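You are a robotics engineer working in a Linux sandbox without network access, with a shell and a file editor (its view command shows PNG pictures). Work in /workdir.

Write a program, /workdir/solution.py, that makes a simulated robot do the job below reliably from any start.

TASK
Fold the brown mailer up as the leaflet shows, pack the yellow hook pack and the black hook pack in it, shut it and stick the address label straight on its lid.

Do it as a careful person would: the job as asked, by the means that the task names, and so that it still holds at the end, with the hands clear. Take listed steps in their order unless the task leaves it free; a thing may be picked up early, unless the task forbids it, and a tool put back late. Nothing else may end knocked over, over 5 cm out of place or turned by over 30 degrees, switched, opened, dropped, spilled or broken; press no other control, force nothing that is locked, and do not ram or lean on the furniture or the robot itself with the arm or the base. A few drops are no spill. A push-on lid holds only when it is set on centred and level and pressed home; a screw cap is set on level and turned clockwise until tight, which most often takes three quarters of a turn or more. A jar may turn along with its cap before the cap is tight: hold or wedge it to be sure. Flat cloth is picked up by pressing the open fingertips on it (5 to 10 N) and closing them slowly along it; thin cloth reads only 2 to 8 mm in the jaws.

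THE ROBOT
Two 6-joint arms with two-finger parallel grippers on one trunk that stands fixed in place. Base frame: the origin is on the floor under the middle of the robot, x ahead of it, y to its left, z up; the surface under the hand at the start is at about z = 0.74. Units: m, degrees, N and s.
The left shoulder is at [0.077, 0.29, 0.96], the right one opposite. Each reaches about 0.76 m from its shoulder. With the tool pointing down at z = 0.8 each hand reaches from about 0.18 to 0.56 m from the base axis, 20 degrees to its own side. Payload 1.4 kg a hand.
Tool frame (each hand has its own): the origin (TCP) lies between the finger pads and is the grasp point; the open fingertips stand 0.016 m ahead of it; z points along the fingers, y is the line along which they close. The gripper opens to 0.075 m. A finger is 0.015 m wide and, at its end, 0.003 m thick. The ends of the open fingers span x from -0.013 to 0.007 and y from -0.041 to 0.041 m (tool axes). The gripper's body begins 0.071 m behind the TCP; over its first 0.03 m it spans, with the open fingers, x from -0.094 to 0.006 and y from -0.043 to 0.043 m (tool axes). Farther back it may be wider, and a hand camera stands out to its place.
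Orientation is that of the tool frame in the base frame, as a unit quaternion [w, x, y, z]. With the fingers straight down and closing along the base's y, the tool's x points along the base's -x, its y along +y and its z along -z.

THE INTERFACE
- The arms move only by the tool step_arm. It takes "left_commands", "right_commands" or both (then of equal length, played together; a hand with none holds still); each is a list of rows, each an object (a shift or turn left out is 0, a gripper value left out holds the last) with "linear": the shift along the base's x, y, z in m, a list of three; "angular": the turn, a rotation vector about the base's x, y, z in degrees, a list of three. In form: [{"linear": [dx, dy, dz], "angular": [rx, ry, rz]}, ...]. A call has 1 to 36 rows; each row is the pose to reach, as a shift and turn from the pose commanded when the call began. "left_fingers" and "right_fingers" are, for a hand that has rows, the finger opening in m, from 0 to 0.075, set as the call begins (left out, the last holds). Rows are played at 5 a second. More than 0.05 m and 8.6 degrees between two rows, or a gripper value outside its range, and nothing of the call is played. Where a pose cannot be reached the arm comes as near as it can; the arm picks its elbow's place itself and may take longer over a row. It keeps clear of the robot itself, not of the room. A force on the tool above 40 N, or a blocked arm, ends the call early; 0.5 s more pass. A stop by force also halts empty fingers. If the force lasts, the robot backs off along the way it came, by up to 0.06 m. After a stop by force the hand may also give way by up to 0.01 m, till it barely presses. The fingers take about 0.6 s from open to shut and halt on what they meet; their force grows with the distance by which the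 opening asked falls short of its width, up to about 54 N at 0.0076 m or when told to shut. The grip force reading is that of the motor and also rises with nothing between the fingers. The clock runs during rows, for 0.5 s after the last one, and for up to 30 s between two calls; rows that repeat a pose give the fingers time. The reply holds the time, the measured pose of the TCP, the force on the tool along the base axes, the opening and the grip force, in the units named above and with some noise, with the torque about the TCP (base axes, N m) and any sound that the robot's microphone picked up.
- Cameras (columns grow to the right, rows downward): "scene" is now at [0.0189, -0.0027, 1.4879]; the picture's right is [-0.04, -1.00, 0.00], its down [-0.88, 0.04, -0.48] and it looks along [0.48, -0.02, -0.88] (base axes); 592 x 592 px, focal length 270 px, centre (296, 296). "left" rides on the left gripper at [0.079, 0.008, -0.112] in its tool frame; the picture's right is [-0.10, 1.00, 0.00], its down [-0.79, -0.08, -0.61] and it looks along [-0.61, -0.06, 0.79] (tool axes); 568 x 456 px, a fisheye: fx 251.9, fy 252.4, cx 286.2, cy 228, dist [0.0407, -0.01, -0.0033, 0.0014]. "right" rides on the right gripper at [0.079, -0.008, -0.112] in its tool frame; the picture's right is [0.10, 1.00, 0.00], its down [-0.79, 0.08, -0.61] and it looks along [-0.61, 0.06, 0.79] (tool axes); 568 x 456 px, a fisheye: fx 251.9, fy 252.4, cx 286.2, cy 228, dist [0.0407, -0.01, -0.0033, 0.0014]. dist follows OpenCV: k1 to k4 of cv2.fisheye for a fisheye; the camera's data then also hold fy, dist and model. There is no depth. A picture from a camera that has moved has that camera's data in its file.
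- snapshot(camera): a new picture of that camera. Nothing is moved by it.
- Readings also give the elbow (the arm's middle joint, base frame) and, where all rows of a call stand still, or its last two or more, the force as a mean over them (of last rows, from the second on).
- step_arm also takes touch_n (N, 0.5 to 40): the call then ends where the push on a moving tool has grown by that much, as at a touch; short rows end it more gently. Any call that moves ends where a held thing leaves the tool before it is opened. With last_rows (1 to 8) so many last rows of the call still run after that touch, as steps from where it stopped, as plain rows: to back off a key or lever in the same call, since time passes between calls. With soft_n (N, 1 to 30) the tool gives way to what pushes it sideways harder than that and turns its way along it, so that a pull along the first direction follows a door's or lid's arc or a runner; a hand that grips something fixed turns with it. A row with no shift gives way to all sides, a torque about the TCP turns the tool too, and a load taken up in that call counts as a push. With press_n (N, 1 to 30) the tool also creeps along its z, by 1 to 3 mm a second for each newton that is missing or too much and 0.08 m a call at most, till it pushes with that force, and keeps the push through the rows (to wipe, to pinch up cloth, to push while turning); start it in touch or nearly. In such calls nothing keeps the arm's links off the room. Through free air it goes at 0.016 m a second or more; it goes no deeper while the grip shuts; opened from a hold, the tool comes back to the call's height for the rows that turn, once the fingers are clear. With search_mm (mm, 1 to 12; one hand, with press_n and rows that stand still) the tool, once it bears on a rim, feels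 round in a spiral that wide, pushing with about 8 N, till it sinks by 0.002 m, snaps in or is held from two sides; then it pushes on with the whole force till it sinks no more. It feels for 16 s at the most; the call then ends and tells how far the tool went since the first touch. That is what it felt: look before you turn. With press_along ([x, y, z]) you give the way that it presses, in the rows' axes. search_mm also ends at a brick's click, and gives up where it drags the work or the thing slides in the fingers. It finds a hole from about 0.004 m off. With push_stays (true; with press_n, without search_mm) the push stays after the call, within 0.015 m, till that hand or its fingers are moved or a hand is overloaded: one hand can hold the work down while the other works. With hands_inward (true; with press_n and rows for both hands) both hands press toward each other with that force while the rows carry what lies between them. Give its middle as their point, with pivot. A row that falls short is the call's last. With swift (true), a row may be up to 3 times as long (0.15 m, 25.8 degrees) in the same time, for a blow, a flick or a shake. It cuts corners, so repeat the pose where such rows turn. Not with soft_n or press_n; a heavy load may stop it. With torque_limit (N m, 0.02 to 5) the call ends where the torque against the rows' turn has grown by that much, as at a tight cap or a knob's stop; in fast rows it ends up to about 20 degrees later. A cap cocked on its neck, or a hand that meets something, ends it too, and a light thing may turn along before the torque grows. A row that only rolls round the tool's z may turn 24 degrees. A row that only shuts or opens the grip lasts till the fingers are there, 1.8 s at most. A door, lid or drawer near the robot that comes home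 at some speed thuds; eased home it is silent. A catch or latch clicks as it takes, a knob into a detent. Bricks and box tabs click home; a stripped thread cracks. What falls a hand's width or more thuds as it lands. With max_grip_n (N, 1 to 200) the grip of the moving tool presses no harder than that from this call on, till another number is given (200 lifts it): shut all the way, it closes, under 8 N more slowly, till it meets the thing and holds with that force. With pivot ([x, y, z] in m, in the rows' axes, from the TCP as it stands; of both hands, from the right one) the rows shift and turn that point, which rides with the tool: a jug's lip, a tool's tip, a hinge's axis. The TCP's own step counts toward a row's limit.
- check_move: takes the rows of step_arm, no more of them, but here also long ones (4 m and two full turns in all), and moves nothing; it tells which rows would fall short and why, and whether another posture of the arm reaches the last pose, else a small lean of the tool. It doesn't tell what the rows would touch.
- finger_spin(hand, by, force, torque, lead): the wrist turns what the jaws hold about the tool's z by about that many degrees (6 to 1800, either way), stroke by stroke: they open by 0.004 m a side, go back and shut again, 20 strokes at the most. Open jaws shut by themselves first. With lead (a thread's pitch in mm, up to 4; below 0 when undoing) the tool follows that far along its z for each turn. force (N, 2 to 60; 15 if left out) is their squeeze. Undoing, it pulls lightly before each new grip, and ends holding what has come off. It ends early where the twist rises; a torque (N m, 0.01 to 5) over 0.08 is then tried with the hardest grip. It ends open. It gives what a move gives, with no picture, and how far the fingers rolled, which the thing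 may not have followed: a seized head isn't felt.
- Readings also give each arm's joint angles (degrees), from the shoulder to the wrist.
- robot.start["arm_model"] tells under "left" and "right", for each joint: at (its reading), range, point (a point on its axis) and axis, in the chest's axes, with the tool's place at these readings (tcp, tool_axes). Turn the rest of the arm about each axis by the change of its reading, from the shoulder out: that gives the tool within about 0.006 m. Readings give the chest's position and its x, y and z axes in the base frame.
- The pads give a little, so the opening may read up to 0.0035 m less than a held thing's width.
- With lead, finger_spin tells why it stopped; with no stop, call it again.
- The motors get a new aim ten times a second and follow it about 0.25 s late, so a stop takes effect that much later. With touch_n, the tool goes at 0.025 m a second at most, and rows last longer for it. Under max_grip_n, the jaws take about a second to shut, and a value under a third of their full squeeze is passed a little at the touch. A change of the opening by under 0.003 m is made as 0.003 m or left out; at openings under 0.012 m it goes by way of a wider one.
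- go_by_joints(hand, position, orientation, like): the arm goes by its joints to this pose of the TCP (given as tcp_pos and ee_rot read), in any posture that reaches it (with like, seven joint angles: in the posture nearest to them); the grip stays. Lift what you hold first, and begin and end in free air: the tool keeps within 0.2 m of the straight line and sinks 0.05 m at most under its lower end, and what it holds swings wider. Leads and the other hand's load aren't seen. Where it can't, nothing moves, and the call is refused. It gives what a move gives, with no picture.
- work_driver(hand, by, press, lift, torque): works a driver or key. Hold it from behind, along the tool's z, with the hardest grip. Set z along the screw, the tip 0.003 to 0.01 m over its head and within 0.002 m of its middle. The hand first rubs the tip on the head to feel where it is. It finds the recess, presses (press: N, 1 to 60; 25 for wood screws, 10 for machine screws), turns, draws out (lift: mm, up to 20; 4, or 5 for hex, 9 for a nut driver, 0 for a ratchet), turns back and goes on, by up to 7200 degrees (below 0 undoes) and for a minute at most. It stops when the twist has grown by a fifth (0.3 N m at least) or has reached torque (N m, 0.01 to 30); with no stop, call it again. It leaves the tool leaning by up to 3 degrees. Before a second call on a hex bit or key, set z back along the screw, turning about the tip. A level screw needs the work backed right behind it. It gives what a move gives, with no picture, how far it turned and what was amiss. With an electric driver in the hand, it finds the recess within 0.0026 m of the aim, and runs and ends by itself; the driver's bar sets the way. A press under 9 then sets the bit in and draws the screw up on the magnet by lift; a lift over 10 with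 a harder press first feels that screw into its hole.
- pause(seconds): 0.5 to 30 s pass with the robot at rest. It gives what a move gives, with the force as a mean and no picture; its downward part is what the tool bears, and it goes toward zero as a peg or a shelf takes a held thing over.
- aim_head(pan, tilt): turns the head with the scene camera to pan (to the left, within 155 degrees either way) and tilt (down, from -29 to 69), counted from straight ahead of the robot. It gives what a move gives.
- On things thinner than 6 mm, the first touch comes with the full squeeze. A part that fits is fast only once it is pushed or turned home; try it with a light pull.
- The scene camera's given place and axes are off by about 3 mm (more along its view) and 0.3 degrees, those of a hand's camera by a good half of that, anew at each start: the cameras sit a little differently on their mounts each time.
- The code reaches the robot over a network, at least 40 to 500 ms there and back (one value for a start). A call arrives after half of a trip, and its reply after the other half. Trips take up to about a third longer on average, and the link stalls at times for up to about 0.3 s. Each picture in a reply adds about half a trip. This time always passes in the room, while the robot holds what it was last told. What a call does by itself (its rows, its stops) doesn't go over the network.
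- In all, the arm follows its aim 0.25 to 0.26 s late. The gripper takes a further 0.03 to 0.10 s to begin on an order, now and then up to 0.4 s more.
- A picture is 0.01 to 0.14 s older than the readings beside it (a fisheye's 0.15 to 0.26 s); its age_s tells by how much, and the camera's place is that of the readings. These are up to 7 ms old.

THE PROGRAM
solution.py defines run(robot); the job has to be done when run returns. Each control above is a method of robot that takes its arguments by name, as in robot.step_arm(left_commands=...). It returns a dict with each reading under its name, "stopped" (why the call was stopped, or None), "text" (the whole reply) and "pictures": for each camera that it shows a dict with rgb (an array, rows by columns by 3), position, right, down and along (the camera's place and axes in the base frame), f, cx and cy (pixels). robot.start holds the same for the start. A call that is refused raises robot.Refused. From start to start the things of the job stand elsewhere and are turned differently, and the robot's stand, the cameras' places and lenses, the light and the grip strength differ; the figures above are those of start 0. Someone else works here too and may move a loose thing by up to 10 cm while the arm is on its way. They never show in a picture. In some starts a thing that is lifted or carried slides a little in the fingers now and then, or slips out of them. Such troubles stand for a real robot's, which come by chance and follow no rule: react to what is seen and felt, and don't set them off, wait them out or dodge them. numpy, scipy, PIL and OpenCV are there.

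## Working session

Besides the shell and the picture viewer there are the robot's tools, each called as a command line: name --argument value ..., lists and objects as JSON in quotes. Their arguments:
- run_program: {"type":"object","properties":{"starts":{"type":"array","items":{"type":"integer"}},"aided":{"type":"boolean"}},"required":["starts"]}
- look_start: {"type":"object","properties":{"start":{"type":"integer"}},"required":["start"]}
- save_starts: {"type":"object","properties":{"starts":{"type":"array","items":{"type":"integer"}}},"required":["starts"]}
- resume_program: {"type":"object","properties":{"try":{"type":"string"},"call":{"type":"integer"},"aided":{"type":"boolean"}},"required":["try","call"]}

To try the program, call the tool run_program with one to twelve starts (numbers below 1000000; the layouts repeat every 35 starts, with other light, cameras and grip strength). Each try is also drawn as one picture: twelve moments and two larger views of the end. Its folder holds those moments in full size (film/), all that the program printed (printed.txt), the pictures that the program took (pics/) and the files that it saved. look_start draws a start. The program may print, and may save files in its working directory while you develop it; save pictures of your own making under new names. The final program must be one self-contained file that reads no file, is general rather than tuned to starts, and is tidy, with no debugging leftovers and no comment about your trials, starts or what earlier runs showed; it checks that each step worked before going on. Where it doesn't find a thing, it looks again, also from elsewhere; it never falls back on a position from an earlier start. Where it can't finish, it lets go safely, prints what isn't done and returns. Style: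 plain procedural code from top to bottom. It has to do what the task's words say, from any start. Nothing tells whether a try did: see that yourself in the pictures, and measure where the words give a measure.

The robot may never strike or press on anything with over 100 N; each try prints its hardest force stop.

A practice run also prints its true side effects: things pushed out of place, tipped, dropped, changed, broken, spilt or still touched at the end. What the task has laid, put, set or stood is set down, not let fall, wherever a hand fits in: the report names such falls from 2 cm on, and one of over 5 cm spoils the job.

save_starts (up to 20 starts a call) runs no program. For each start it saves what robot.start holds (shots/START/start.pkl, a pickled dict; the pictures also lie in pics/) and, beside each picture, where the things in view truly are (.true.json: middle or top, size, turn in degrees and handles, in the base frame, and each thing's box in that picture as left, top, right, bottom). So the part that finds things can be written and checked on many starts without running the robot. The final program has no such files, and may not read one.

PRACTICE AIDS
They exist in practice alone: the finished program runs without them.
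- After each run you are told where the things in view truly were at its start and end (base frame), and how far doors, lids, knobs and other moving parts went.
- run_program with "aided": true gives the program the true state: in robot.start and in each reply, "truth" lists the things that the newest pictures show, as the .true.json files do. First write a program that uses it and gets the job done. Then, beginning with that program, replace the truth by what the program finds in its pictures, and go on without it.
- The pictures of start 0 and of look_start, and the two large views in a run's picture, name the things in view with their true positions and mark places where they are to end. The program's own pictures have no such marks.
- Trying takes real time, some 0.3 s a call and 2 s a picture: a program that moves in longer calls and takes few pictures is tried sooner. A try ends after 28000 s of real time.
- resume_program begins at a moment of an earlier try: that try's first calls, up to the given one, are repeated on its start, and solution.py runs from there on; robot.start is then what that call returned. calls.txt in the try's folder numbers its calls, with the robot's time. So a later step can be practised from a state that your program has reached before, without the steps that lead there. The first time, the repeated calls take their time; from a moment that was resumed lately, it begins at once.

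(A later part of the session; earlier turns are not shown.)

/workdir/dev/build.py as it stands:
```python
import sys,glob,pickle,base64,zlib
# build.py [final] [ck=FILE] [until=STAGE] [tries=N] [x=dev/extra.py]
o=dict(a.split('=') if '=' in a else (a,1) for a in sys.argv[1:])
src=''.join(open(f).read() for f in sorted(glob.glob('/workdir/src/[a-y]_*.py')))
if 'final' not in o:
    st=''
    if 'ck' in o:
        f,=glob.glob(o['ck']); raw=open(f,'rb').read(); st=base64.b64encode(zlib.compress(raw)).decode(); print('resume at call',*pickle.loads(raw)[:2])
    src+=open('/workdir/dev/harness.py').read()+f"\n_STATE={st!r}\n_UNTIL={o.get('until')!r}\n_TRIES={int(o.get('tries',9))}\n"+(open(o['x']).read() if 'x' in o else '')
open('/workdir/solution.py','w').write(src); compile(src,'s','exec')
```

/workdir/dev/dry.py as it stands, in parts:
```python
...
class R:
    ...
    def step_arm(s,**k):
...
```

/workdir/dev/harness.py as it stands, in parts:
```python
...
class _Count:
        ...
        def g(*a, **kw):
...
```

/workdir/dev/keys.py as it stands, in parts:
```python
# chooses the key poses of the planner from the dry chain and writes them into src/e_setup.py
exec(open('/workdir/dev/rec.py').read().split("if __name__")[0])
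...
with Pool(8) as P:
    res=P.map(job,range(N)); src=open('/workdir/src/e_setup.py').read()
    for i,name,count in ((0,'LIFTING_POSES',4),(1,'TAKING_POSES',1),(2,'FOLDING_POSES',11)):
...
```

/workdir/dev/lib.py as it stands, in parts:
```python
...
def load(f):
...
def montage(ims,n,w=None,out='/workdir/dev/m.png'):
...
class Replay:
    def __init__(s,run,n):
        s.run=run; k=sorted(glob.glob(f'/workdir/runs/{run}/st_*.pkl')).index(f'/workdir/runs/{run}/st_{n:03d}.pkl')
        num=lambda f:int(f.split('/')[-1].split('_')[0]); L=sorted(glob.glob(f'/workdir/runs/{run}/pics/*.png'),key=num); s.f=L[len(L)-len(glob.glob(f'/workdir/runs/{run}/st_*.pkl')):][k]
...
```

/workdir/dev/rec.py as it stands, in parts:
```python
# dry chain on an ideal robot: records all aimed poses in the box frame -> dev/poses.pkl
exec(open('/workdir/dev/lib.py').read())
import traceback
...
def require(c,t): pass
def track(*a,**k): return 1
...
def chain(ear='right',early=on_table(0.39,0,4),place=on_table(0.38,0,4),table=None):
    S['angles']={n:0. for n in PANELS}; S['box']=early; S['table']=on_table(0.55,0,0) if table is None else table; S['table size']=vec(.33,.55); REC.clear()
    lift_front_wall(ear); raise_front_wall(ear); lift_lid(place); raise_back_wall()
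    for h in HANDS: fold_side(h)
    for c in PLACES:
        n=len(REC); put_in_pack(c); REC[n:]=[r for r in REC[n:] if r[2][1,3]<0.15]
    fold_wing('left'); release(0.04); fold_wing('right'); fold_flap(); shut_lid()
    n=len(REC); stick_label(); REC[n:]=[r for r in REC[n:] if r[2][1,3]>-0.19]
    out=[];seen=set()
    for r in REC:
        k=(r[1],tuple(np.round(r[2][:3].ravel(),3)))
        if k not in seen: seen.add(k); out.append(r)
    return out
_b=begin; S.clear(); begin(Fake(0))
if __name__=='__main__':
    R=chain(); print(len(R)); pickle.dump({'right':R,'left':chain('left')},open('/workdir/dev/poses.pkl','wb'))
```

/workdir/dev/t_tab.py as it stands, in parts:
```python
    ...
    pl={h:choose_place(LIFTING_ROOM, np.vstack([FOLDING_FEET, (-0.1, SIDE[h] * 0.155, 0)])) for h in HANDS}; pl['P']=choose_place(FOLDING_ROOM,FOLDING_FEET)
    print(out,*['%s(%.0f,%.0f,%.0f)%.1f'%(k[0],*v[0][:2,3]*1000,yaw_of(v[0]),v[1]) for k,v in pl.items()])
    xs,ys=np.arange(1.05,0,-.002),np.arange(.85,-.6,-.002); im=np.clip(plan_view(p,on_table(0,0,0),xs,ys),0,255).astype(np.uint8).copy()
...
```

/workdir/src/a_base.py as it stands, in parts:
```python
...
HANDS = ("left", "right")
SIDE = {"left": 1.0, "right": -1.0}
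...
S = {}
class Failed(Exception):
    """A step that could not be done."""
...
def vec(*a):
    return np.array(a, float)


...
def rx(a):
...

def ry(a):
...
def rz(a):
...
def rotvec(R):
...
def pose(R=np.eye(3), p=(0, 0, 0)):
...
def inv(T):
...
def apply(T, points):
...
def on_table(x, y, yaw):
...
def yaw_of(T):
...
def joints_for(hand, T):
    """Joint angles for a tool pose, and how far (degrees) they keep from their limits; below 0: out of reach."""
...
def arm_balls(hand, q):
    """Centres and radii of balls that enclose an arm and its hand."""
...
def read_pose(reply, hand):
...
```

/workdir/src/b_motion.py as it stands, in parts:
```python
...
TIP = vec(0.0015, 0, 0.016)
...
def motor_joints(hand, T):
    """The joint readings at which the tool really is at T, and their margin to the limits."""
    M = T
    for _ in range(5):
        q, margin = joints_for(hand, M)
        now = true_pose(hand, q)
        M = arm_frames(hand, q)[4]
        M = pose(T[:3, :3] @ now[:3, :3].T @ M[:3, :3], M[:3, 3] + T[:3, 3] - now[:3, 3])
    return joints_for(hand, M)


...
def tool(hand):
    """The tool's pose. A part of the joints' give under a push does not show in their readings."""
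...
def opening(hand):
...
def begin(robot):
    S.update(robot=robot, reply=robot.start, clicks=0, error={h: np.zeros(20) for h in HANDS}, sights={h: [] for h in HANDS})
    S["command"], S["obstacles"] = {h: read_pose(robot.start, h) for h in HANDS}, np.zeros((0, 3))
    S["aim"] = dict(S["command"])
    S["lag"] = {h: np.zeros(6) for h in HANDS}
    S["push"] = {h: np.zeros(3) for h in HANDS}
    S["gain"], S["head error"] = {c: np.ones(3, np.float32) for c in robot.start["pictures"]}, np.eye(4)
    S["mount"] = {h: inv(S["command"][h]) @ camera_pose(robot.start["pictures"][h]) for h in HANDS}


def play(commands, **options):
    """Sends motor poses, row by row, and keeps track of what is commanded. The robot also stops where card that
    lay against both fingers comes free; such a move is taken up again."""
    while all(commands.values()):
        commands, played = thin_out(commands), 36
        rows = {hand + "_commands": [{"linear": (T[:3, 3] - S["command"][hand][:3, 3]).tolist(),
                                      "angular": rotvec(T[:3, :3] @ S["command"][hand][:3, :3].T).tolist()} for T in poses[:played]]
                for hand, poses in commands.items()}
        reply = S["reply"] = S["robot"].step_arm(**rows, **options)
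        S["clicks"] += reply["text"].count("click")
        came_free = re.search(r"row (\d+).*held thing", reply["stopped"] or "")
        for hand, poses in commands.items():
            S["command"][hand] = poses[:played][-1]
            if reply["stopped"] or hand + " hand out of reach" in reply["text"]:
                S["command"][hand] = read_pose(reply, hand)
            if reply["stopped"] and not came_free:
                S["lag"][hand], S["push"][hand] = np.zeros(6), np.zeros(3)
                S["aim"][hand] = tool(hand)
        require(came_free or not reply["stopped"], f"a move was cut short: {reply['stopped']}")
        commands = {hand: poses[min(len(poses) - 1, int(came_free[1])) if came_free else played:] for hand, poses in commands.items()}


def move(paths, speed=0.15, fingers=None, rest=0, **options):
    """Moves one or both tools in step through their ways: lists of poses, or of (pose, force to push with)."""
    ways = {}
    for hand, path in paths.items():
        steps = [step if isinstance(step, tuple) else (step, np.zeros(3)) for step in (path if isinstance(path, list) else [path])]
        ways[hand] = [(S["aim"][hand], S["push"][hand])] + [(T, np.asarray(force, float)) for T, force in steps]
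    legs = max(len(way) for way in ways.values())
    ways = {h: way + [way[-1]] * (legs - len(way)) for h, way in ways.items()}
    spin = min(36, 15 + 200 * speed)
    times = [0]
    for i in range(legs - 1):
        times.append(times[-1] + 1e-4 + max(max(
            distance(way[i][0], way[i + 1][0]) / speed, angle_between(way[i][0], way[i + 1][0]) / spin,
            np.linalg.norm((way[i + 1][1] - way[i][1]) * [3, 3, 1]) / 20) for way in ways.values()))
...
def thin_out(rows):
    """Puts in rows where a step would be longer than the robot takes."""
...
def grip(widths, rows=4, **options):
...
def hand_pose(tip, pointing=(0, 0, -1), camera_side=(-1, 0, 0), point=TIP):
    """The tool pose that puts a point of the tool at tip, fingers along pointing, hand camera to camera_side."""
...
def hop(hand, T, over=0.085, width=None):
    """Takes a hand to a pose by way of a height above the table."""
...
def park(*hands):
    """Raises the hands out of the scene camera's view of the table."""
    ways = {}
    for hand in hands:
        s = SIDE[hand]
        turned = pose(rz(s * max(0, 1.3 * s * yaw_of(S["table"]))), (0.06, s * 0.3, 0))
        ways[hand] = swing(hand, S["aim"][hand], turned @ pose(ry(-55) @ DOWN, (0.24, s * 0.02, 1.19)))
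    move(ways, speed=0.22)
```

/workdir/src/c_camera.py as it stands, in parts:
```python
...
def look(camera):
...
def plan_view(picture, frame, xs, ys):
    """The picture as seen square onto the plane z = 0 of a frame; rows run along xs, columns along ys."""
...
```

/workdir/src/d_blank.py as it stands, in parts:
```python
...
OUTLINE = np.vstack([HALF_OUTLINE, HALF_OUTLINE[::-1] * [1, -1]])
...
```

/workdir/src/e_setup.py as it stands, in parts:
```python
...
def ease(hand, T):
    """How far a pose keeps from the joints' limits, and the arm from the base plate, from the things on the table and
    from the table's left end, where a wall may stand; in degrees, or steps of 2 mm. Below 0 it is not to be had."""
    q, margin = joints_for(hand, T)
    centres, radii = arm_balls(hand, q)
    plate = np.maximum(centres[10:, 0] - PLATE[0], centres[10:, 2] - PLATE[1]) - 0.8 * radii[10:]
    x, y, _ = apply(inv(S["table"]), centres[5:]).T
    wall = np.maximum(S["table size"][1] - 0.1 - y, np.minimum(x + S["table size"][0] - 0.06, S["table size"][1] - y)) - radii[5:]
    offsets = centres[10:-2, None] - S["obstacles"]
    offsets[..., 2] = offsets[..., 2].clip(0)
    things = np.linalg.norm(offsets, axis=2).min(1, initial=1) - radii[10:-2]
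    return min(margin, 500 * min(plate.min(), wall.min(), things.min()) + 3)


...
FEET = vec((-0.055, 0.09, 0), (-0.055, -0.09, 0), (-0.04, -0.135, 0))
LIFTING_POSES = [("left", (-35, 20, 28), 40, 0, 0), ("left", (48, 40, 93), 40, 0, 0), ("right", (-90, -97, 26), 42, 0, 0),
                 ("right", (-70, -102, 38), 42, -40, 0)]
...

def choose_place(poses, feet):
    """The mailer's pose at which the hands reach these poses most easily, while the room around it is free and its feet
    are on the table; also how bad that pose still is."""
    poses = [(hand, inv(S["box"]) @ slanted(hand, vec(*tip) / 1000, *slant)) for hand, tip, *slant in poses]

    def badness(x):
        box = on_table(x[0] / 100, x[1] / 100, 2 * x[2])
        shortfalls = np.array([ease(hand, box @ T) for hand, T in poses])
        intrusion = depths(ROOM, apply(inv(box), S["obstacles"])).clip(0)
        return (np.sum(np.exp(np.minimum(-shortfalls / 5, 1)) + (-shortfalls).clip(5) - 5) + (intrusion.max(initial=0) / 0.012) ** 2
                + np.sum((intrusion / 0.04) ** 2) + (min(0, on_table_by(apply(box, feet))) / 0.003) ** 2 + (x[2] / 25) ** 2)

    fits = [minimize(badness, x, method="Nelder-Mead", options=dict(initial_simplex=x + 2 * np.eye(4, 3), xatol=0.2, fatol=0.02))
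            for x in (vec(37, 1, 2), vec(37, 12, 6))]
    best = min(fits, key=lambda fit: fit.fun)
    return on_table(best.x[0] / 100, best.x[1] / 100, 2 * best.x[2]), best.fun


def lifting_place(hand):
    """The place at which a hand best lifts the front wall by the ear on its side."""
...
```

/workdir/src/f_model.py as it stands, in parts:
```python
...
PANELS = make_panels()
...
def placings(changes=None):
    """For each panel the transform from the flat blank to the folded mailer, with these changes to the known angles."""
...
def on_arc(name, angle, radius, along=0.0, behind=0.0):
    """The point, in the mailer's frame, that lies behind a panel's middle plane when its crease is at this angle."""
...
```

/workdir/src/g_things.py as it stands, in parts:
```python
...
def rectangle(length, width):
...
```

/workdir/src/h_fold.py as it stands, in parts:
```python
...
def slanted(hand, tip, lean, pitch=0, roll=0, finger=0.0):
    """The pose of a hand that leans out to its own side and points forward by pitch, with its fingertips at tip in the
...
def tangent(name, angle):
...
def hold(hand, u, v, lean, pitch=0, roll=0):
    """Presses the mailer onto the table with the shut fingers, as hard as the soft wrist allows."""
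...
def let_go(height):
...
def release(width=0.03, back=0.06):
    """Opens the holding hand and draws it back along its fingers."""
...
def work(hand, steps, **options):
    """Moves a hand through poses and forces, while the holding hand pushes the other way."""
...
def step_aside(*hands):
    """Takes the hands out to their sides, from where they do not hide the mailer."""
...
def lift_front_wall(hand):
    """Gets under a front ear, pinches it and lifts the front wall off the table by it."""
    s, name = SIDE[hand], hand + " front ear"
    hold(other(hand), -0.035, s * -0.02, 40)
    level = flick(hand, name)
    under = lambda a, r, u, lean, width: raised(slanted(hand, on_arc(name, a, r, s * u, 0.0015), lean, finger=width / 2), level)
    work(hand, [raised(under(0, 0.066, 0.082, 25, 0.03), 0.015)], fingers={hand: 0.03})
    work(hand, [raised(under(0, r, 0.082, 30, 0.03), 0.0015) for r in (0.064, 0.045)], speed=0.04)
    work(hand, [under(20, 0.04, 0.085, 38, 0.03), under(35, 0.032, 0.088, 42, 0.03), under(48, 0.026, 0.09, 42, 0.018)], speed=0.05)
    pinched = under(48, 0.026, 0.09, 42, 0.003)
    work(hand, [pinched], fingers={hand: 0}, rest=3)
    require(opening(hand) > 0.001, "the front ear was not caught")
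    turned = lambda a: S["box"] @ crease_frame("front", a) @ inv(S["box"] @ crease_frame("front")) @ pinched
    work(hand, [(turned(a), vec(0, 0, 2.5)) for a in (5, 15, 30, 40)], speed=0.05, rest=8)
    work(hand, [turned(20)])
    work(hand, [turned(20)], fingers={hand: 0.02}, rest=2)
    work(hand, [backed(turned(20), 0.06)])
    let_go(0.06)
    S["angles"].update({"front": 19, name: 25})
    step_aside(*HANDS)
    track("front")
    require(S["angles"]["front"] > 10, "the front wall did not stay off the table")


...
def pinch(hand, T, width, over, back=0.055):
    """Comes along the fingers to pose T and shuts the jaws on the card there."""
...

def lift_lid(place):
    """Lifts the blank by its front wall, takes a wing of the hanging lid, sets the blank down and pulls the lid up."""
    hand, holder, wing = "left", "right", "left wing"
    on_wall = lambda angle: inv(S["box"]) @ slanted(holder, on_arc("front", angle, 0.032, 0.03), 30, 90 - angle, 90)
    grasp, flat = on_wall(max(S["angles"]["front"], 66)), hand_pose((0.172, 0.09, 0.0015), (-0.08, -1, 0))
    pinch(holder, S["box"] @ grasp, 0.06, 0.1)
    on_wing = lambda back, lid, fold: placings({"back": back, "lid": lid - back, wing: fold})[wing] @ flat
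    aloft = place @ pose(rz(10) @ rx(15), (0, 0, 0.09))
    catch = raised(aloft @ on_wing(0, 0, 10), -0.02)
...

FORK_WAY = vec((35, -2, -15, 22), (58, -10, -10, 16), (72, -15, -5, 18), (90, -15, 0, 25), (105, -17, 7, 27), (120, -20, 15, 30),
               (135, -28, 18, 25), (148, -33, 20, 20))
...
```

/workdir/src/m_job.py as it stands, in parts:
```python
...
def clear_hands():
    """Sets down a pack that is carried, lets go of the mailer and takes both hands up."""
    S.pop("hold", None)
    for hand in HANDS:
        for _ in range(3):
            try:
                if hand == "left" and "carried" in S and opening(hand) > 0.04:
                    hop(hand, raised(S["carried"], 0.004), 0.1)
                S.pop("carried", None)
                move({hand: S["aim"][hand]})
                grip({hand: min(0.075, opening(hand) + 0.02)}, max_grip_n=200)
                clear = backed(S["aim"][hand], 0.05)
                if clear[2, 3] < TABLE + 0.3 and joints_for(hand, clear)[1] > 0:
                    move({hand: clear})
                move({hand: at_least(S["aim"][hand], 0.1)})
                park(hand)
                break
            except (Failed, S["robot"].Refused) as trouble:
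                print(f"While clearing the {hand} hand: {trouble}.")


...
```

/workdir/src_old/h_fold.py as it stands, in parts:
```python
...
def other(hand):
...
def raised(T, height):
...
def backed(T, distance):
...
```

```bash
cd /workdir; python3 - <<'EOF'
def sub(f,a,b):
    s=open(f).read(); assert s.count(a)==1,(f,a,s.count(a)); open(f,'w').write(s.replace(a,b))
s=open('src/b_motion.py').read()
a=s.index('def play('); b=s.index('def move(')
s=s[:a]+'''def play(commands, **options):
    """Sends motor poses, row by row, and keeps track of what is commanded. A call is taken up again where it ended
    only because card came free of both fingers, or because a row fell a little short."""
    while all(commands.values()):
        commands = thin_out(commands)
        rows = {hand + "_commands": [{"linear": (T[:3, 3] - S["command"][hand][:3, 3]).tolist(),
                                      "angular": rotvec(T[:3, :3] @ S["command"][hand][:3, :3].T).tolist()} for T in poses[:36]]
                for hand, poses in commands.items()}
        reply = S["reply"] = S["robot"].step_arm(**rows, **options)
        S["clicks"] += reply["text"].count("click")
        stopped, short = reply["stopped"], re.search(r"(left|right) hand out of reach.*?row (\\d+).*?short by ([\\d.]+)", reply["text"])
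        came_free = re.search(r"row (\\d+).*held thing", stopped or "")
        played = int(came_free[1]) - 1 if came_free else int(short[2]) if short else 36
        for hand, poses in commands.items():
            S["command"][hand] = read_pose(reply, hand) if stopped else poses[:played][-1]
        if short and not stopped:
            S["doubt"][short[1]] += float(short[3]) + 0.0005
        if (stopped and not came_free) or (short and S["doubt"][short[1]] > 0.015):
            for hand in commands:
                S["aim"][hand], S["lag"][hand], S["push"][hand] = tool(hand), np.zeros(6), np.zeros(3)
            raise Failed(f"a move was cut short: {stopped or 'the pose is out of reach'}")
        commands = {hand: poses[played:] for hand, poses in commands.items()}


def renew_command(hand):
    """After rows that fell short the robot's commanded pose is not known exactly: sets it anew, in free air."""
    if S["doubt"][hand]:
        T = S["command"][hand]
        S["reply"] = S["robot"].go_by_joints(
            hand=hand, position=T[:3, 3].tolist(), orientation=np.roll(Rotation.from_matrix(T[:3, :3]).as_quat(), 1).tolist(),
            like=S["reply"][hand + "_joint angles"])
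        S["doubt"][hand] = 0


'''+s[b:]
s=s.replace('''    move(ways, speed=0.22)
''','''    move(ways, speed=0.22)
    for hand in hands:
        renew_command(hand)
''') if s.rstrip().endswith('move(ways, speed=0.22)') else 1/0
s=s.replace('''    S["lag"] = {h: np.zeros(6) for h in HANDS}
''','''    S["lag"], S["doubt"] = {h: np.zeros(6) for h in HANDS}, dict.fromkeys(HANDS, 0)
''')
s=s.replace("    for _ in range(5):\n        q, margin = joints_for(hand, M)","    for _ in range(3):\n        q, margin = joints_for(hand, M)")
open('src/b_motion.py','w').write(s)
sub('src/e_setup.py','''    q, margin = joints_for(hand, T)
    centres, radii = arm_balls(hand, q)
''','''    q, margin = motor_joints(hand, T)
    centres, radii = arm_balls(hand, joints_for(hand, T)[0])
''')
sub('src/e_setup.py','''    q, margin = motor_joints(hand, T)
''','''    margin = motor_joints(hand, T)[1]
''')
f='src/h_fold.py'
sub(f,'''    move(ways, speed=0.22)
''','''    move(ways, speed=0.22)
    for hand in hands:
        renew_command(hand)
''')
sub(f,"hold(other(hand), -0.035, s * -0.02, 40)","hold(other(hand), -0.015, s * -0.02, 40, -8)")
s=open(f).read()
a=s.index('def lift_lid('); b=s.index('FORK_WAY =')
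s=s[:a]+'''def on_wing(back, lid, fold, swivel):
    """The pose, in the mailer's frame, of the left jaws on the lid's wing: at these slopes of the back wall and the lid,
    this fold of the wing, and pointing so far toward the lid's free end."""
    return placings({"back": back, "lid": lid - back, "left wing": fold})["left wing"] @ hand_pose((0.17, 0.09, 0.0015), rz(swivel) @ (0, -1, 0))


def lift_lid(place):
    """Lifts the blank by its front wall and trails it to a place, takes the wing of the lid that is then off the table,
    sets the blank down and pulls the lid up."""
    hand, holder = "left", "right"
    angle = max(S["angles"]["front"], 66)
    grasp = inv(S["box"]) @ slanted(holder, on_arc("front", angle, 0.032, 0.03), 30, 90 - angle, 90)
    aloft = place @ pose(rx(15), (0, -0.02, 0.1))
    catch = aloft @ pose(ry(19), (-0.003, 0, -0.018)) @ on_wing(4, 10, 6, 15)
    pinch(holder, S["box"] @ grasp, 0.06, 0.1)
    hop(hand, backed(catch, 0.07), 0.1, 0.06)
    move({holder: [raised(S["box"] @ grasp, 0.03), aloft @ grasp]}, speed=0.08, rest=2)
    move({hand: catch}, speed=0.1)
    grip({hand: 0}, 6, max_grip_n=25)
    caught = opening(hand) > 0.001
    S["box"] = place
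    move({holder: [raised(place @ grasp, 0.04), place @ grasp],
          hand: [raised(place @ on_wing(12, 12, 20, 15), 0.025), place @ on_wing(24, 24, 26, 15)]}, speed=0.08)
    require(caught, "the lid's wing was not caught")
    S["hold"] = holder, place @ grasp, 0
    release(0.05, 0.045)
    hold(holder, -0.02, 0, 15, 20, 90)
    S["angles"].update({"back": 22, "lid": 2, "left wing": 26})
    track()
    bent = lambda a: np.sign(a) * min(abs(a), 8 + 0.37 * abs(a))
    work(hand, [(S["box"] @ on_wing(back, lid, *slant), (0.057 * bent(back) - 0.049 * bent(lid - back)) * tangent("back", back))
                for back, lid, *slant in ((24, 24, 26, 15), (42, 39, 26, 10), (60, 54, 20, 3), (80, 70, 15, -3), (97, 85, 12, -6),
                                          (110, 96, 10, -8))], speed=0.07, rest=3)
    work(hand, [S["box"] @ on_wing(80, 75, 12, -6), S["box"] @ on_wing(60, 58, 12, -4)], speed=0.07)
    work(hand, [S["aim"][hand]], fingers={hand: 0.03}, rest=2, max_grip_n=200)
    work(hand, [backed(S["aim"][hand], 0.06)])
    let_go(0.09)
    S["angles"].update({"back": 52, "lid": 1, "left wing": 12})
    step_aside(holder)
    track("back")
    require(S["angles"]["back"] > 32, "the lid did not stay up")


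'''+s[b:]
open(f,'w').write(s)
EOF
cat > /tmp/a.py <<'EOF'
exec(open('/workdir/dev/rec.py').read().split("if __name__")[0])
for B in (on_table(0.335,0,0),on_table(0.37,-0.06,0),on_table(0.44,0,0)):
  R=chain('right',B,B); print([(r[1][0],round(ease(r[1],r[6]))) for r in R if 'lift_lid' in r[0]])
S['angles']={n:0. for n in PANELS}; H=pose(rx(15), (0, -0.02, 0.1))@pose(ry(19), (-0.003, 0, -0.018)); pl=placings({'back':4,'lid':6})
for n in('floor','right inner','right wing','left wing','flap'): print(n,apply(H@pl[n],PANELS[n][2])[:,2].min()*1000)
T=H@on_wing(4,10,6,15); print(apply(T,TIP)*1000,T[:3,2],apply(T,[(0,0.035,0.016),(0,-.035,.016),(-.094,.043,-.071),(-.094,-.043,-.071),(.079,0,-.112)])*1000)
EOF
python3 /tmp/a.py
```

```text
[('r', 8), ('r', 3), ('l', 24), ('r', 8), ('r', 16), ('l', 28), ('r', 8), ('l', 26), ('l', 33), ('r', 5), ('r', 30), ('r', 30), ('l', 32), ('l', 24), ('l', 19), ('l', 18), ('l', 16), ('l', 17), ('l', 14), ('l', 9), ('r', 37)]
[('r', 16), ('r', 19), ('l', 28), ('r', 19), ('r', 16), ('l', 33), ('r', 22), ('l', 32), ('l', 39), ('r', 16), ('r', 47), ('r', 46), ('l', 36), ('l', 31), ('l', 27), ('l', 22), ('l', 15), ('l', 24), ('l', 21), ('l', 14), ('r', 48)]
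[('r', 36), ('r', 42), ('l', 24), ('r', 43), ('r', 34), ('l', 28), ('r', 44), ('l', 26), ('l', 32), ('r', 37), ('r', 70), ('r', 70), ('l', 30), ('l', 22), ('l', 18), ('l', 16), ('l', 16), ('l', 15), ('l', 14), ('l', 9), ('r', 62)]
floor 42.06943925145482
right inner 11.141924298584211
right wing 3.788386642716843
left wing 54.05086522550824
flap 7.423695381151924
[161.9  81.8  67.6] [ 0.2 -0.9 -0.4] [[157.9  94.6  35.3]
 [168.8  69.8  99.8]
 [225.9 201.4  56.3]
 [239.2 170.9 135.5]
 [ 56.9 174.1 120.9]]
```

```bash
cd /workdir; python3 - <<'EOF'
import re
src=open('/workdir/src/e_setup.py').read()
a=src.index('LIFTING_POSES = ['); b=src.index('def choose_place')
src=src[:a]+'''LIFTING_POSES = [("right", (-90, -97, 26), 42, 0, 0), ("right", (-70, -102, 38), 42, -40, 0), ("left", (-15, 20, -20), 30, -8, 0),
                 ("left", (48, 40, 28), 40, 0, 0)]
TAKING_POSES = [("right", (-70, -30, 31), 30, 24, 90)]
FOLDING_POSES = [("right", (-70, -42, 31), 35, 24, 90), ("left", (-30, 235, 7), 35, 18, 0), ("right", (-30, -235, 7), 35, 27, 0),
                 ("right", (82, -154, 32), 38, 22, 0), ("left", (2, 85, 42), 0, 52, 0), ("right", (106, -142, 145), 60, 0, 90),
                 ("right", (48, -10, 160), 25, -10, 90), ("left", (162, 82, 68), 65, 30, -15)]


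'''+src[b:]
open('/workdir/src/e_setup.py','w').write(src)
EOF
cat > dev/t_plan.py <<'EOF'
# planner on the survey states of real runs
exec(open('/workdir/dev/lib.py').read())
from multiprocessing import Pool
def scene(run):
    S.clear(); S.update(pickle.load(open(glob.glob(f'/workdir/runs/{run}/ck_*_fold_front_wall.pkl')[0],'rb'))[2]); S['robot']=Replay(run,5)
def job(n):
    scene(n); t=time.process_time(); P={h:lifting_place(h) for h in HANDS}; h=min(HANDS,key=lambda h:P[h][1]+0.05*SIDE[h]); Q,c=choose_place(FOLDING_POSES,FEET); t=time.process_time()-t
    f=lambda T:'(%.0f,%.0f,%.0f)'%(T[0,3]*1000,T[1,3]*1000,yaw_of(T))
    keep={k:S[k] for k in('table','table size','obstacles')}
    G={'__name__':'x'}; exec(open('/workdir/dev/rec.py').read().replace("S['table']=on_table(0.55,0,0) if table is None else table; S['table size']=vec(.33,.55);",""),G); G['S'].update(keep); R=G['chain'](h,P[h][0],Q); g={}
    for r in R:
        m=G['ease'](r[1],r[6]); k=[n for n in r[0].split('>') if n not in('move','work','hop','go','pinch','')][-1]+':'+r[1][0]
        if m<g.get(k,(4,))[0]: g[k]=(m,)
    return '%s %.0fs %s %s %.1f %s %.1f | '%(n,t,h[0],f(P[h][0]),P[h][1],f(Q),c)+' '.join('%s %.0f'%(k,*v) for k,v in sorted(g.items(),key=lambda kv:kv[1])[:5])
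if __name__=='__main__':
    with Pool(2) as P:
        for l in P.imap(job,[f.split('/')[-1] for a in sys.argv[1:] for f in sorted(glob.glob('/workdir/runs/'+a))]): print(l)
EOF
python3 dev/t_plan.py '065_*'
```

```text
065_start0 3s r (398,-11,-0) 0.0 (391,-12,-4) 0.1 | 
065_start12 3s r (403,97,0) 0.0 (371,45,-1) 0.2 | stick_label:r 3
065_start16 2s r (349,72,11) 0.1 (349,55,0) 0.5 | stick_label:r -2
065_start19 3s r (480,117,-2) 0.1 (437,34,-4) 38.2 | shut_lid:l -23 raise_back_wall:l -13 right_back_wall:l -7 fold_back_ear:r -5 fold_wing:l -3
065_start2 3s r (377,96,4) 0.0 (356,16,-1) 0.7 | stick_label:r -1
065_start21 4s l (379,-45,-2) 0.1 (348,-42,-1) 1.9 | stick_label:r -3 fold_back_ear:r -1
065_start24 3s r (386,145,2) 0.0 (357,78,-2) 0.6 | stick_label:r -1 raise_back_wall:l 2 right_back_wall:l 3
065_start31 3s r (331,-40,15) 0.5 (343,-21,0) 1.0 | stick_label:r -2
065_start4 3s r (368,258,5) 0.1 (360,190,3) 71.3 | lift_lid:l -44 raise_back_wall:l -22 right_back_wall:l -21 fold_front_ear:l -20 bend:l -19
065_start9 3s r (426,75,-2) 0.0 (383,8,-1) 0.2 | 
```

```bash
cd /workdir; cat > dev/t_plan2.py <<'EOF'
exec(open('/workdir/dev/t_plan.py').read().split("def job")[0])
def draw(places,text=''):
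    p=look('scene'); xs=np.arange(0.95,0,-0.0025); ys=np.arange(0.75,-0.5,-0.0025); im=(255*(np.clip(plan_view(p,on_table(0,0,0),xs,ys),0,255)/255)**0.7).astype(np.uint8).copy()
    px=lambda P:np.round(np.c_[(0.75-P[:,1]),(0.95-P[:,0])]/0.0025).astype(np.int32)
    for q,z in zip(px(S['obstacles']),S['obstacles'][:,2]): cv2.circle(im,tuple(map(int,q)),1,(255,0,0) if z>0.78 else (255,0,255),-1)
    cv2.polylines(im,[px(apply(S['table'],np.c_[rectangle(*(2*S['table size'])),[0]*4]))],True,(255,255,255))
    for T,c in zip(places,((0,0,255),(0,255,0))): cv2.polylines(im,[px(apply(T,np.c_[OUTLINE,0*OUTLINE[:,0]]))],True,c)
    cv2.putText(im,text,(4,16),0,0.6,(255,255,0),2); return im
if __name__=='__main__':
  ims=[]
  for n in sys.argv[1:]:
    scene(n); P={h:lifting_place(h) for h in HANDS}; h=min(HANDS,key=lambda h:P[h][1]+0.05*SIDE[h]); ims.append(draw([P[h][0],choose_place(FOLDING_POSES,FEET)[0]],str(n)))
  montage(ims,min(3,len(ims)))
EOF
python3 dev/t_plan2.py 065_start4 065_start19 065_start31; python3 dev/build.py tries=1
```

```text
(no output)
```

View /workdir/dev/m.png

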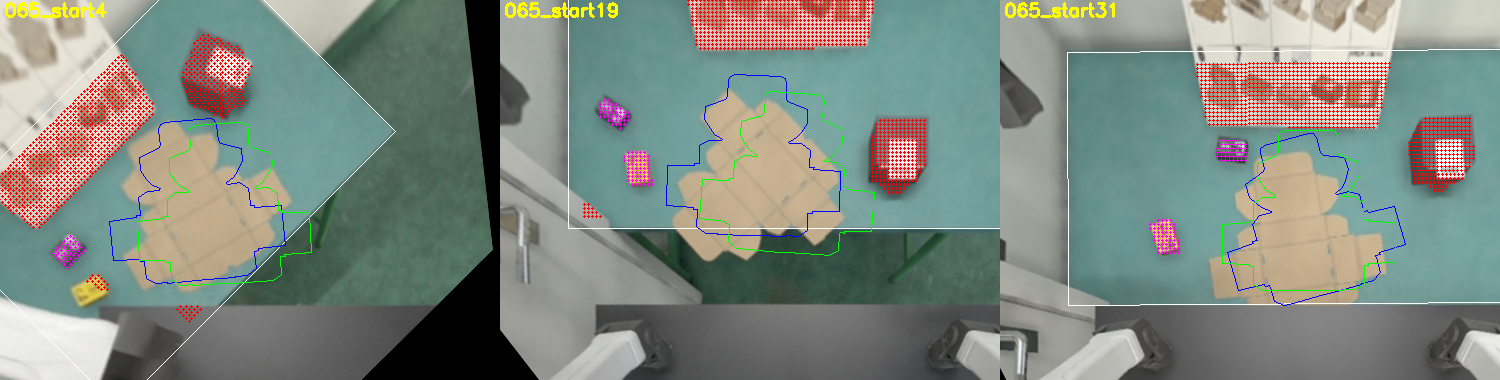

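run_program --starts '[0,16,21]' --aided true

```text
start 0: the program ran to its end; ended at 201 s after 86 calls; force stops 0; side effects: sample box front is still touched; picture: runs/067_start0/film.png
truly, at the start (base frame, m): brown mailer middle [0.391, 0.018, 0.741], turned -100.0 degrees; hook pack middle [0.32, 0.259, 0.749], turned -74.0 degrees; brown mailer inside top [0.395, 0.017, 0.743], turned -100.0 degrees; hook pack middle [0.467, 0.33, 0.749], turned 12.0 degrees; address label middle [0.5, -0.372, 0.815], turned -109.0 degrees; brown mailer right front ear middle [0.287, -0.075, 0.741], turned to -0.0 degrees (shut 90.0, open 0.0); brown mailer right outer wall middle [0.37, -0.099, 0.741], turned to -0.0 degrees (shut 90.0, open 0.0); brown mailer right wall top middle [0.364, -0.133, 0.741], turned to 0.0 degrees (shut 90.0, open 0.0); brown mailer right inner wall middle [0.358, -0.165, 0.741], turned to 0.0 degrees (shut 90.0, open 0.0); brown mailer front wall middle [0.306, 0.033, 0.741], turned to 0.0 degrees (shut 90.0, open 0.0); brown mailer right back ear middle [0.456, -0.106, 0.741], turned to 0.0 degrees (shut 90.0, open 0.0); brown mailer left front ear middle [0.327, 0.141, 0.741], turned to -0.0 degrees (shut 90.0, open 0.0); brown mailer back wall middle [0.477, 0.002, 0.741], turned to -0.0 degrees (shut 90.0, open 0.0); brown mailer left outer wall middle [0.413, 0.135, 0.741], turned to -0.0 degrees (shut 90.0, open 0.0); brown mailer left wall top middle [0.419, 0.168, 0.741], turned to 0.0 degrees (shut 90.0, open 0.0); brown mailer left inner wall middle [0.425, 0.201, 0.741], turned to 0.0 degrees (shut 90.0, open 0.0)
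truly, at the end (base frame, m): brown mailer middle [0.394, -0.013, 0.742], turned -95.0 degrees; hook pack middle [0.32, 0.259, 0.749], turned -74.0 degrees; brown mailer inside top [0.398, -0.013, 0.743], turned -95.0 degrees; hook pack middle [0.467, 0.33, 0.749], turned 12.0 degrees; address label middle [0.5, -0.372, 0.815], turned -109.0 degrees; brown mailer front wall middle [0.325, -0.006, 0.769], turned to 64.8 degrees (shut 90.0, open 0.0); brown mailer left lid wing middle [0.576, 0.07, 0.742], turned to 0.9 degrees (shut 90.0, open 0.0); brown mailer left back ear middle [0.49, 0.088, 0.742], turned to 0.7 degrees (shut 90.0, open 0.0); brown mailer right front ear middle [0.325, -0.114, 0.773], turned to 25.1 degrees (shut 90.0, open 0.0); brown mailer right outer wall middle [0.383, -0.131, 0.742], turned to 0.1 degrees (shut 90.0, open 0.0); brown mailer lid middle [0.566, -0.029, 0.742], turned to 0.3 degrees (shut 90.0, open 0.0); brown mailer back wall middle [0.481, -0.021, 0.742], turned to -0.0 degrees (shut 90.0, open 0.0); brown mailer left front ear middle [0.336, 0.103, 0.768], turned to -0.0 degrees (shut 90.0, open 0.0); brown mailer right wall top middle [0.38, -0.165, 0.742], turned to 0.1 degrees (shut 90.0, open 0.0); brown mailer left outer wall middle [0.406, 0.105, 0.742], turned to 0.7 degrees (shut 90.0, open 0.0); brown mailer left wall top middle [0.409, 0.139, 0.742], turned to 1.2 degrees (shut 90.0, open 0.0)
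truly, parts that move: brown mailer right front ear turns from 90 (shut) to 0 (open) degrees: -0 at the start, -0 to 48.8 on the way, 25.1 at the end; brown mailer right outer wall turns from 90 (shut) to 0 (open) degrees: -0 at the start, -0 to 0.1 on the way, 0.1 at the end; brown mailer right wall top turns from 90 (shut) to 0 (open) degrees: 0 at the start, 0 to 0.1 on the way, 0.1 at the end; brown mailer right inner wall turns from 90 (shut) to 0 (open) degrees: 0 at the start, 0 to 0 on the way, -0 at the end; brown mailer front wall turns from 90 (shut) to 0 (open) degrees: 0 at the start, 0 to 95.4 on the way, 64.8 at the end; brown mailer right back ear turns from 90 (shut) to 0 (open) degrees: 0 at the start, 0 to 0.1 on the way, 0.1 at the end; brown mailer left front ear turns from 90 (shut) to 0 (open) degrees: -0 at the start, -0 to -0 on the way, -0 at the end; brown mailer back wall turns from 90 (shut) to 0 (open) degrees: -0 at the start, -0 to 1.6 on the way, -0 at the end
[85] fold_back_wall F=65 rfe=25 lbe=1 lo=1 lt=1 lw=1
Failed("the lid's wing was not caught")
calls 86 t=201 F=65 rfe=25 lbe=1 lo=1 lt=1 lw=1

start 16: the program ran to its end; ended at 235 s after 112 calls; force stops 0; side effects: sample box right side is still touched; picture: runs/067_start16/film.png
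truly, at the start (base frame, m): brown mailer middle [0.349, 0.091, 0.741], turned -104.0 degrees; hook pack middle [0.459, 0.537, 0.749], turned -46.0 degrees; brown mailer inside top [0.353, 0.09, 0.743], turned -104.0 degrees; hook pack middle [0.418, 0.435, 0.749], turned -163.0 degrees; address label middle [0.53, -0.203, 0.815], turned -120.0 degrees; brown mailer right front ear middle [0.239, 0.005, 0.741], turned to -0.0 degrees (shut 90.0, open 0.0); brown mailer right outer wall middle [0.32, -0.025, 0.741], turned to -0.0 degrees (shut 90.0, open 0.0); brown mailer right wall top middle [0.312, -0.058, 0.741], turned to 0.0 degrees (shut 90.0, open 0.0); brown mailer right inner wall middle [0.304, -0.09, 0.741], turned to 0.0 degrees (shut 90.0, open 0.0); brown mailer front wall middle [0.265, 0.111, 0.741], turned to 0.0 degrees (shut 90.0, open 0.0); brown mailer left front ear middle [0.292, 0.218, 0.741], turned to -0.0 degrees (shut 90.0, open 0.0); brown mailer right back ear middle [0.405, -0.037, 0.741], turned to 0.0 degrees (shut 90.0, open 0.0); brown mailer left wall top middle [0.386, 0.239, 0.741], turned to 0.0 degrees (shut 90.0, open 0.0); brown mailer left inner wall middle [0.394, 0.271, 0.741], turned to 0.0 degrees (shut 90.0, open 0.0); brown mailer left outer wall middle [0.377, 0.206, 0.741], turned to -0.0 degrees (shut 90.0, open 0.0); brown mailer back wall middle [0.433, 0.07, 0.741], turned to -0.0 degrees (shut 90.0, open 0.0)
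truly, at the end (base frame, m): brown mailer middle [0.342, 0.077, 0.742], turned -93.0 degrees; hook pack middle [0.459, 0.537, 0.749], turned -46.0 degrees; brown mailer inside top [0.346, 0.077, 0.743], turned -93.0 degrees; hook pack middle [0.418, 0.435, 0.749], turned -163.0 degrees; address label middle [0.53, -0.203, 0.815], turned -120.0 degrees; brown mailer right wall top middle [0.334, -0.076, 0.741], turned to 0.4 degrees (shut 90.0, open 0.0); brown mailer right outer wall middle [0.336, -0.042, 0.741], turned to -0.0 degrees (shut 90.0, open 0.0); brown mailer right front ear middle [0.27, -0.027, 0.771], turned to 24.2 degrees (shut 90.0, open 0.0); brown mailer right inner wall middle [0.333, -0.109, 0.742], turned to -0.0 degrees (shut 90.0, open 0.0); brown mailer left back ear middle [0.434, 0.182, 0.742], turned to 0.0 degrees (shut 90.0, open 0.0); brown mailer right back ear middle [0.422, -0.037, 0.742], turned to 0.1 degrees (shut 90.0, open 0.0); brown mailer left lid wing middle [0.52, 0.166, 0.749], turned to 18.5 degrees (shut 90.0, open 0.0); brown mailer front wall middle [0.267, 0.081, 0.765], turned to 50.7 degrees (shut 90.0, open 0.0); brown mailer left wall top middle [0.351, 0.23, 0.742], turned to 0.4 degrees (shut 90.0, open 0.0); brown mailer left inner wall middle [0.352, 0.263, 0.742], turned to 0.5 degrees (shut 90.0, open 0.0); brown mailer left outer wall middle [0.349, 0.196, 0.742], turned to 0.2 degrees (shut 90.0, open 0.0)
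truly, parts that move: brown mailer right front ear turns from 90 (shut) to 0 (open) degrees: -0 at the start, -0 to 48.5 on the way, 24.2 at the end; brown mailer right outer wall turns from 90 (shut) to 0 (open) degrees: -0 at the start, -0 to 0.3 on the way, -0 at the end; brown mailer right wall top turns from 90 (shut) to 0 (open) degrees: 0 at the start, 0 to 0.4 on the way, 0.4 at the end; brown mailer right inner wall turns from 90 (shut) to 0 (open) degrees: 0 at the start, 0 to 0 on the way, -0 at the end; brown mailer front wall turns from 90 (shut) to 0 (open) degrees: 0 at the start, 0 to 95.6 on the way, 50.7 at the end; brown mailer left front ear turns from 90 (shut) to 0 (open) degrees: -0 at the start, -0.2 to -0 on the way, -0.2 at the end; brown mailer right back ear turns from 90 (shut) to 0 (open) degrees: 0 at the start, 0 to 0.1 on the way, 0.1 at the end; brown mailer left wall top turns from 90 (shut) to 0 (open) degrees: 0 at the start, 0 to 3.7 on the way, 0.4 at the end
[111] fold_back_wall F=51 rfe=24 lw=18
Failed('a move was cut short: the pose is out of reach')
calls 112 t=235 F=51 rfe=24 lw=18

start 21: the program ran to its end; ended at 202 s after 93 calls; force stops 1, the hardest at 40 N; side effects: sample box is still touched; picture: runs/067_start21/film.png
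truly, at the start (base frame, m): brown mailer middle [0.356, -0.037, 0.741], turned -67.0 degrees; hook pack middle [0.572, 0.334, 0.749], turned -75.0 degrees; brown mailer inside top [0.36, -0.035, 0.743], turned -67.0 degrees; hook pack middle [0.373, 0.225, 0.749], turned 40.0 degrees; address label middle [0.483, -0.331, 0.815], turned -60.0 degrees; brown mailer left wall top middle [0.296, 0.104, 0.741], turned to 0.0 degrees (shut 90.0, open 0.0); brown mailer left inner wall middle [0.283, 0.134, 0.741], turned to 0.0 degrees (shut 90.0, open 0.0); brown mailer left outer wall middle [0.309, 0.073, 0.741], turned to -0.0 degrees (shut 90.0, open 0.0); brown mailer left back ear middle [0.392, 0.098, 0.741], turned to 0.0 degrees (shut 90.0, open 0.0); brown mailer front wall middle [0.276, -0.071, 0.741], turned to 0.0 degrees (shut 90.0, open 0.0); brown mailer left front ear middle [0.234, 0.031, 0.741], turned to -0.0 degrees (shut 90.0, open 0.0); brown mailer right front ear middle [0.32, -0.172, 0.741], turned to -0.0 degrees (shut 90.0, open 0.0); brown mailer left lid wing middle [0.476, 0.123, 0.741], turned to 0.0 degrees (shut 90.0, open 0.0); brown mailer back wall middle [0.436, -0.003, 0.741], turned to -0.0 degrees (shut 90.0, open 0.0); brown mailer right outer wall middle [0.403, -0.146, 0.741], turned to -0.0 degrees (shut 90.0, open 0.0); brown mailer right wall top middle [0.416, -0.177, 0.741], turned to 0.0 degrees (shut 90.0, open 0.0)
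truly, at the end (base frame, m): brown mailer middle [0.347, -0.058, 0.741], turned -96.0 degrees; hook pack middle [0.572, 0.334, 0.749], turned -75.0 degrees; brown mailer inside top [0.351, -0.059, 0.743], turned -96.0 degrees; hook pack middle [0.373, 0.225, 0.749], turned 40.0 degrees; brown mailer front wall middle [0.272, -0.05, 0.765], turned to 50.3 degrees (shut 90.0, open 0.0); brown mailer left lid wing middle [0.53, 0.019, 0.751], turned to 23.7 degrees (shut 90.0, open 0.0); brown mailer left back ear middle [0.444, 0.041, 0.742], turned to 0.3 degrees (shut 90.0, open 0.0); brown mailer left front ear middle [0.293, 0.056, 0.771], turned to 24.9 degrees (shut 90.0, open 0.0); brown mailer back wall middle [0.434, -0.068, 0.742], turned to 0.3 degrees (shut 90.0, open 0.0); brown mailer left outer wall middle [0.36, 0.06, 0.742], turned to 0.5 degrees (shut 90.0, open 0.0); brown mailer right front ear middle [0.26, -0.159, 0.764], turned to -0.0 degrees (shut 90.0, open 0.0); brown mailer right outer wall middle [0.334, -0.176, 0.742], turned to 0.6 degrees (shut 90.0, open 0.0); brown mailer lid middle [0.518, -0.078, 0.742], turned to -0.5 degrees (shut 90.0, open 0.0); brown mailer left wall top middle [0.364, 0.094, 0.742], turned to 0.8 degrees (shut 90.0, open 0.0); brown mailer right back ear middle [0.42, -0.177, 0.742], turned to 0.1 degrees (shut 90.0, open 0.0); brown mailer right wall top middle [0.33, -0.21, 0.742], turned to -0.0 degrees (shut 90.0, open 0.0)
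truly, parts that move: brown mailer left wall top turns from 90 (shut) to 0 (open) degrees: 0 at the start, 0 to 1.5 on the way, 0.8 at the end; brown mailer left inner wall turns from 90 (shut) to 0 (open) degrees: 0 at the start, 0 to 0.9 on the way, 0.9 at the end; brown mailer left outer wall turns from 90 (shut) to 0 (open) degrees: -0 at the start, -0 to 2.5 on the way, 0.5 at the end; brown mailer left back ear turns from 90 (shut) to 0 (open) degrees: 0 at the start, 0 to 0.3 on the way, 0.3 at the end; brown mailer front wall turns from 90 (shut) to 0 (open) degrees: 0 at the start, 0 to 95.1 on the way, 50.3 at the end; brown mailer left front ear turns from 90 (shut) to 0 (open) degrees: -0 at the start, -0 to 48.2 on the way, 24.9 at the end; brown mailer right front ear turns from 90 (shut) to 0 (open) degrees: -0 at the start, -0 to -0 on the way, -0 at the end; brown mailer left lid wing turns from 90 (shut) to 0 (open) degrees: 0 at the start, 0 to 29.1 on the way, 23.7 at the end
[92] fold_back_wall F=50 lfe=25 lt=1 lw=24
Failed('a move was cut short: stopped in row 6 (right hand): the force on the tool passed its limit at 40 N (the readings are from after the stop); the commanded pose is now the measured one')
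calls 93 t=202 F=50 lfe=25 lt=1 lw=24
```

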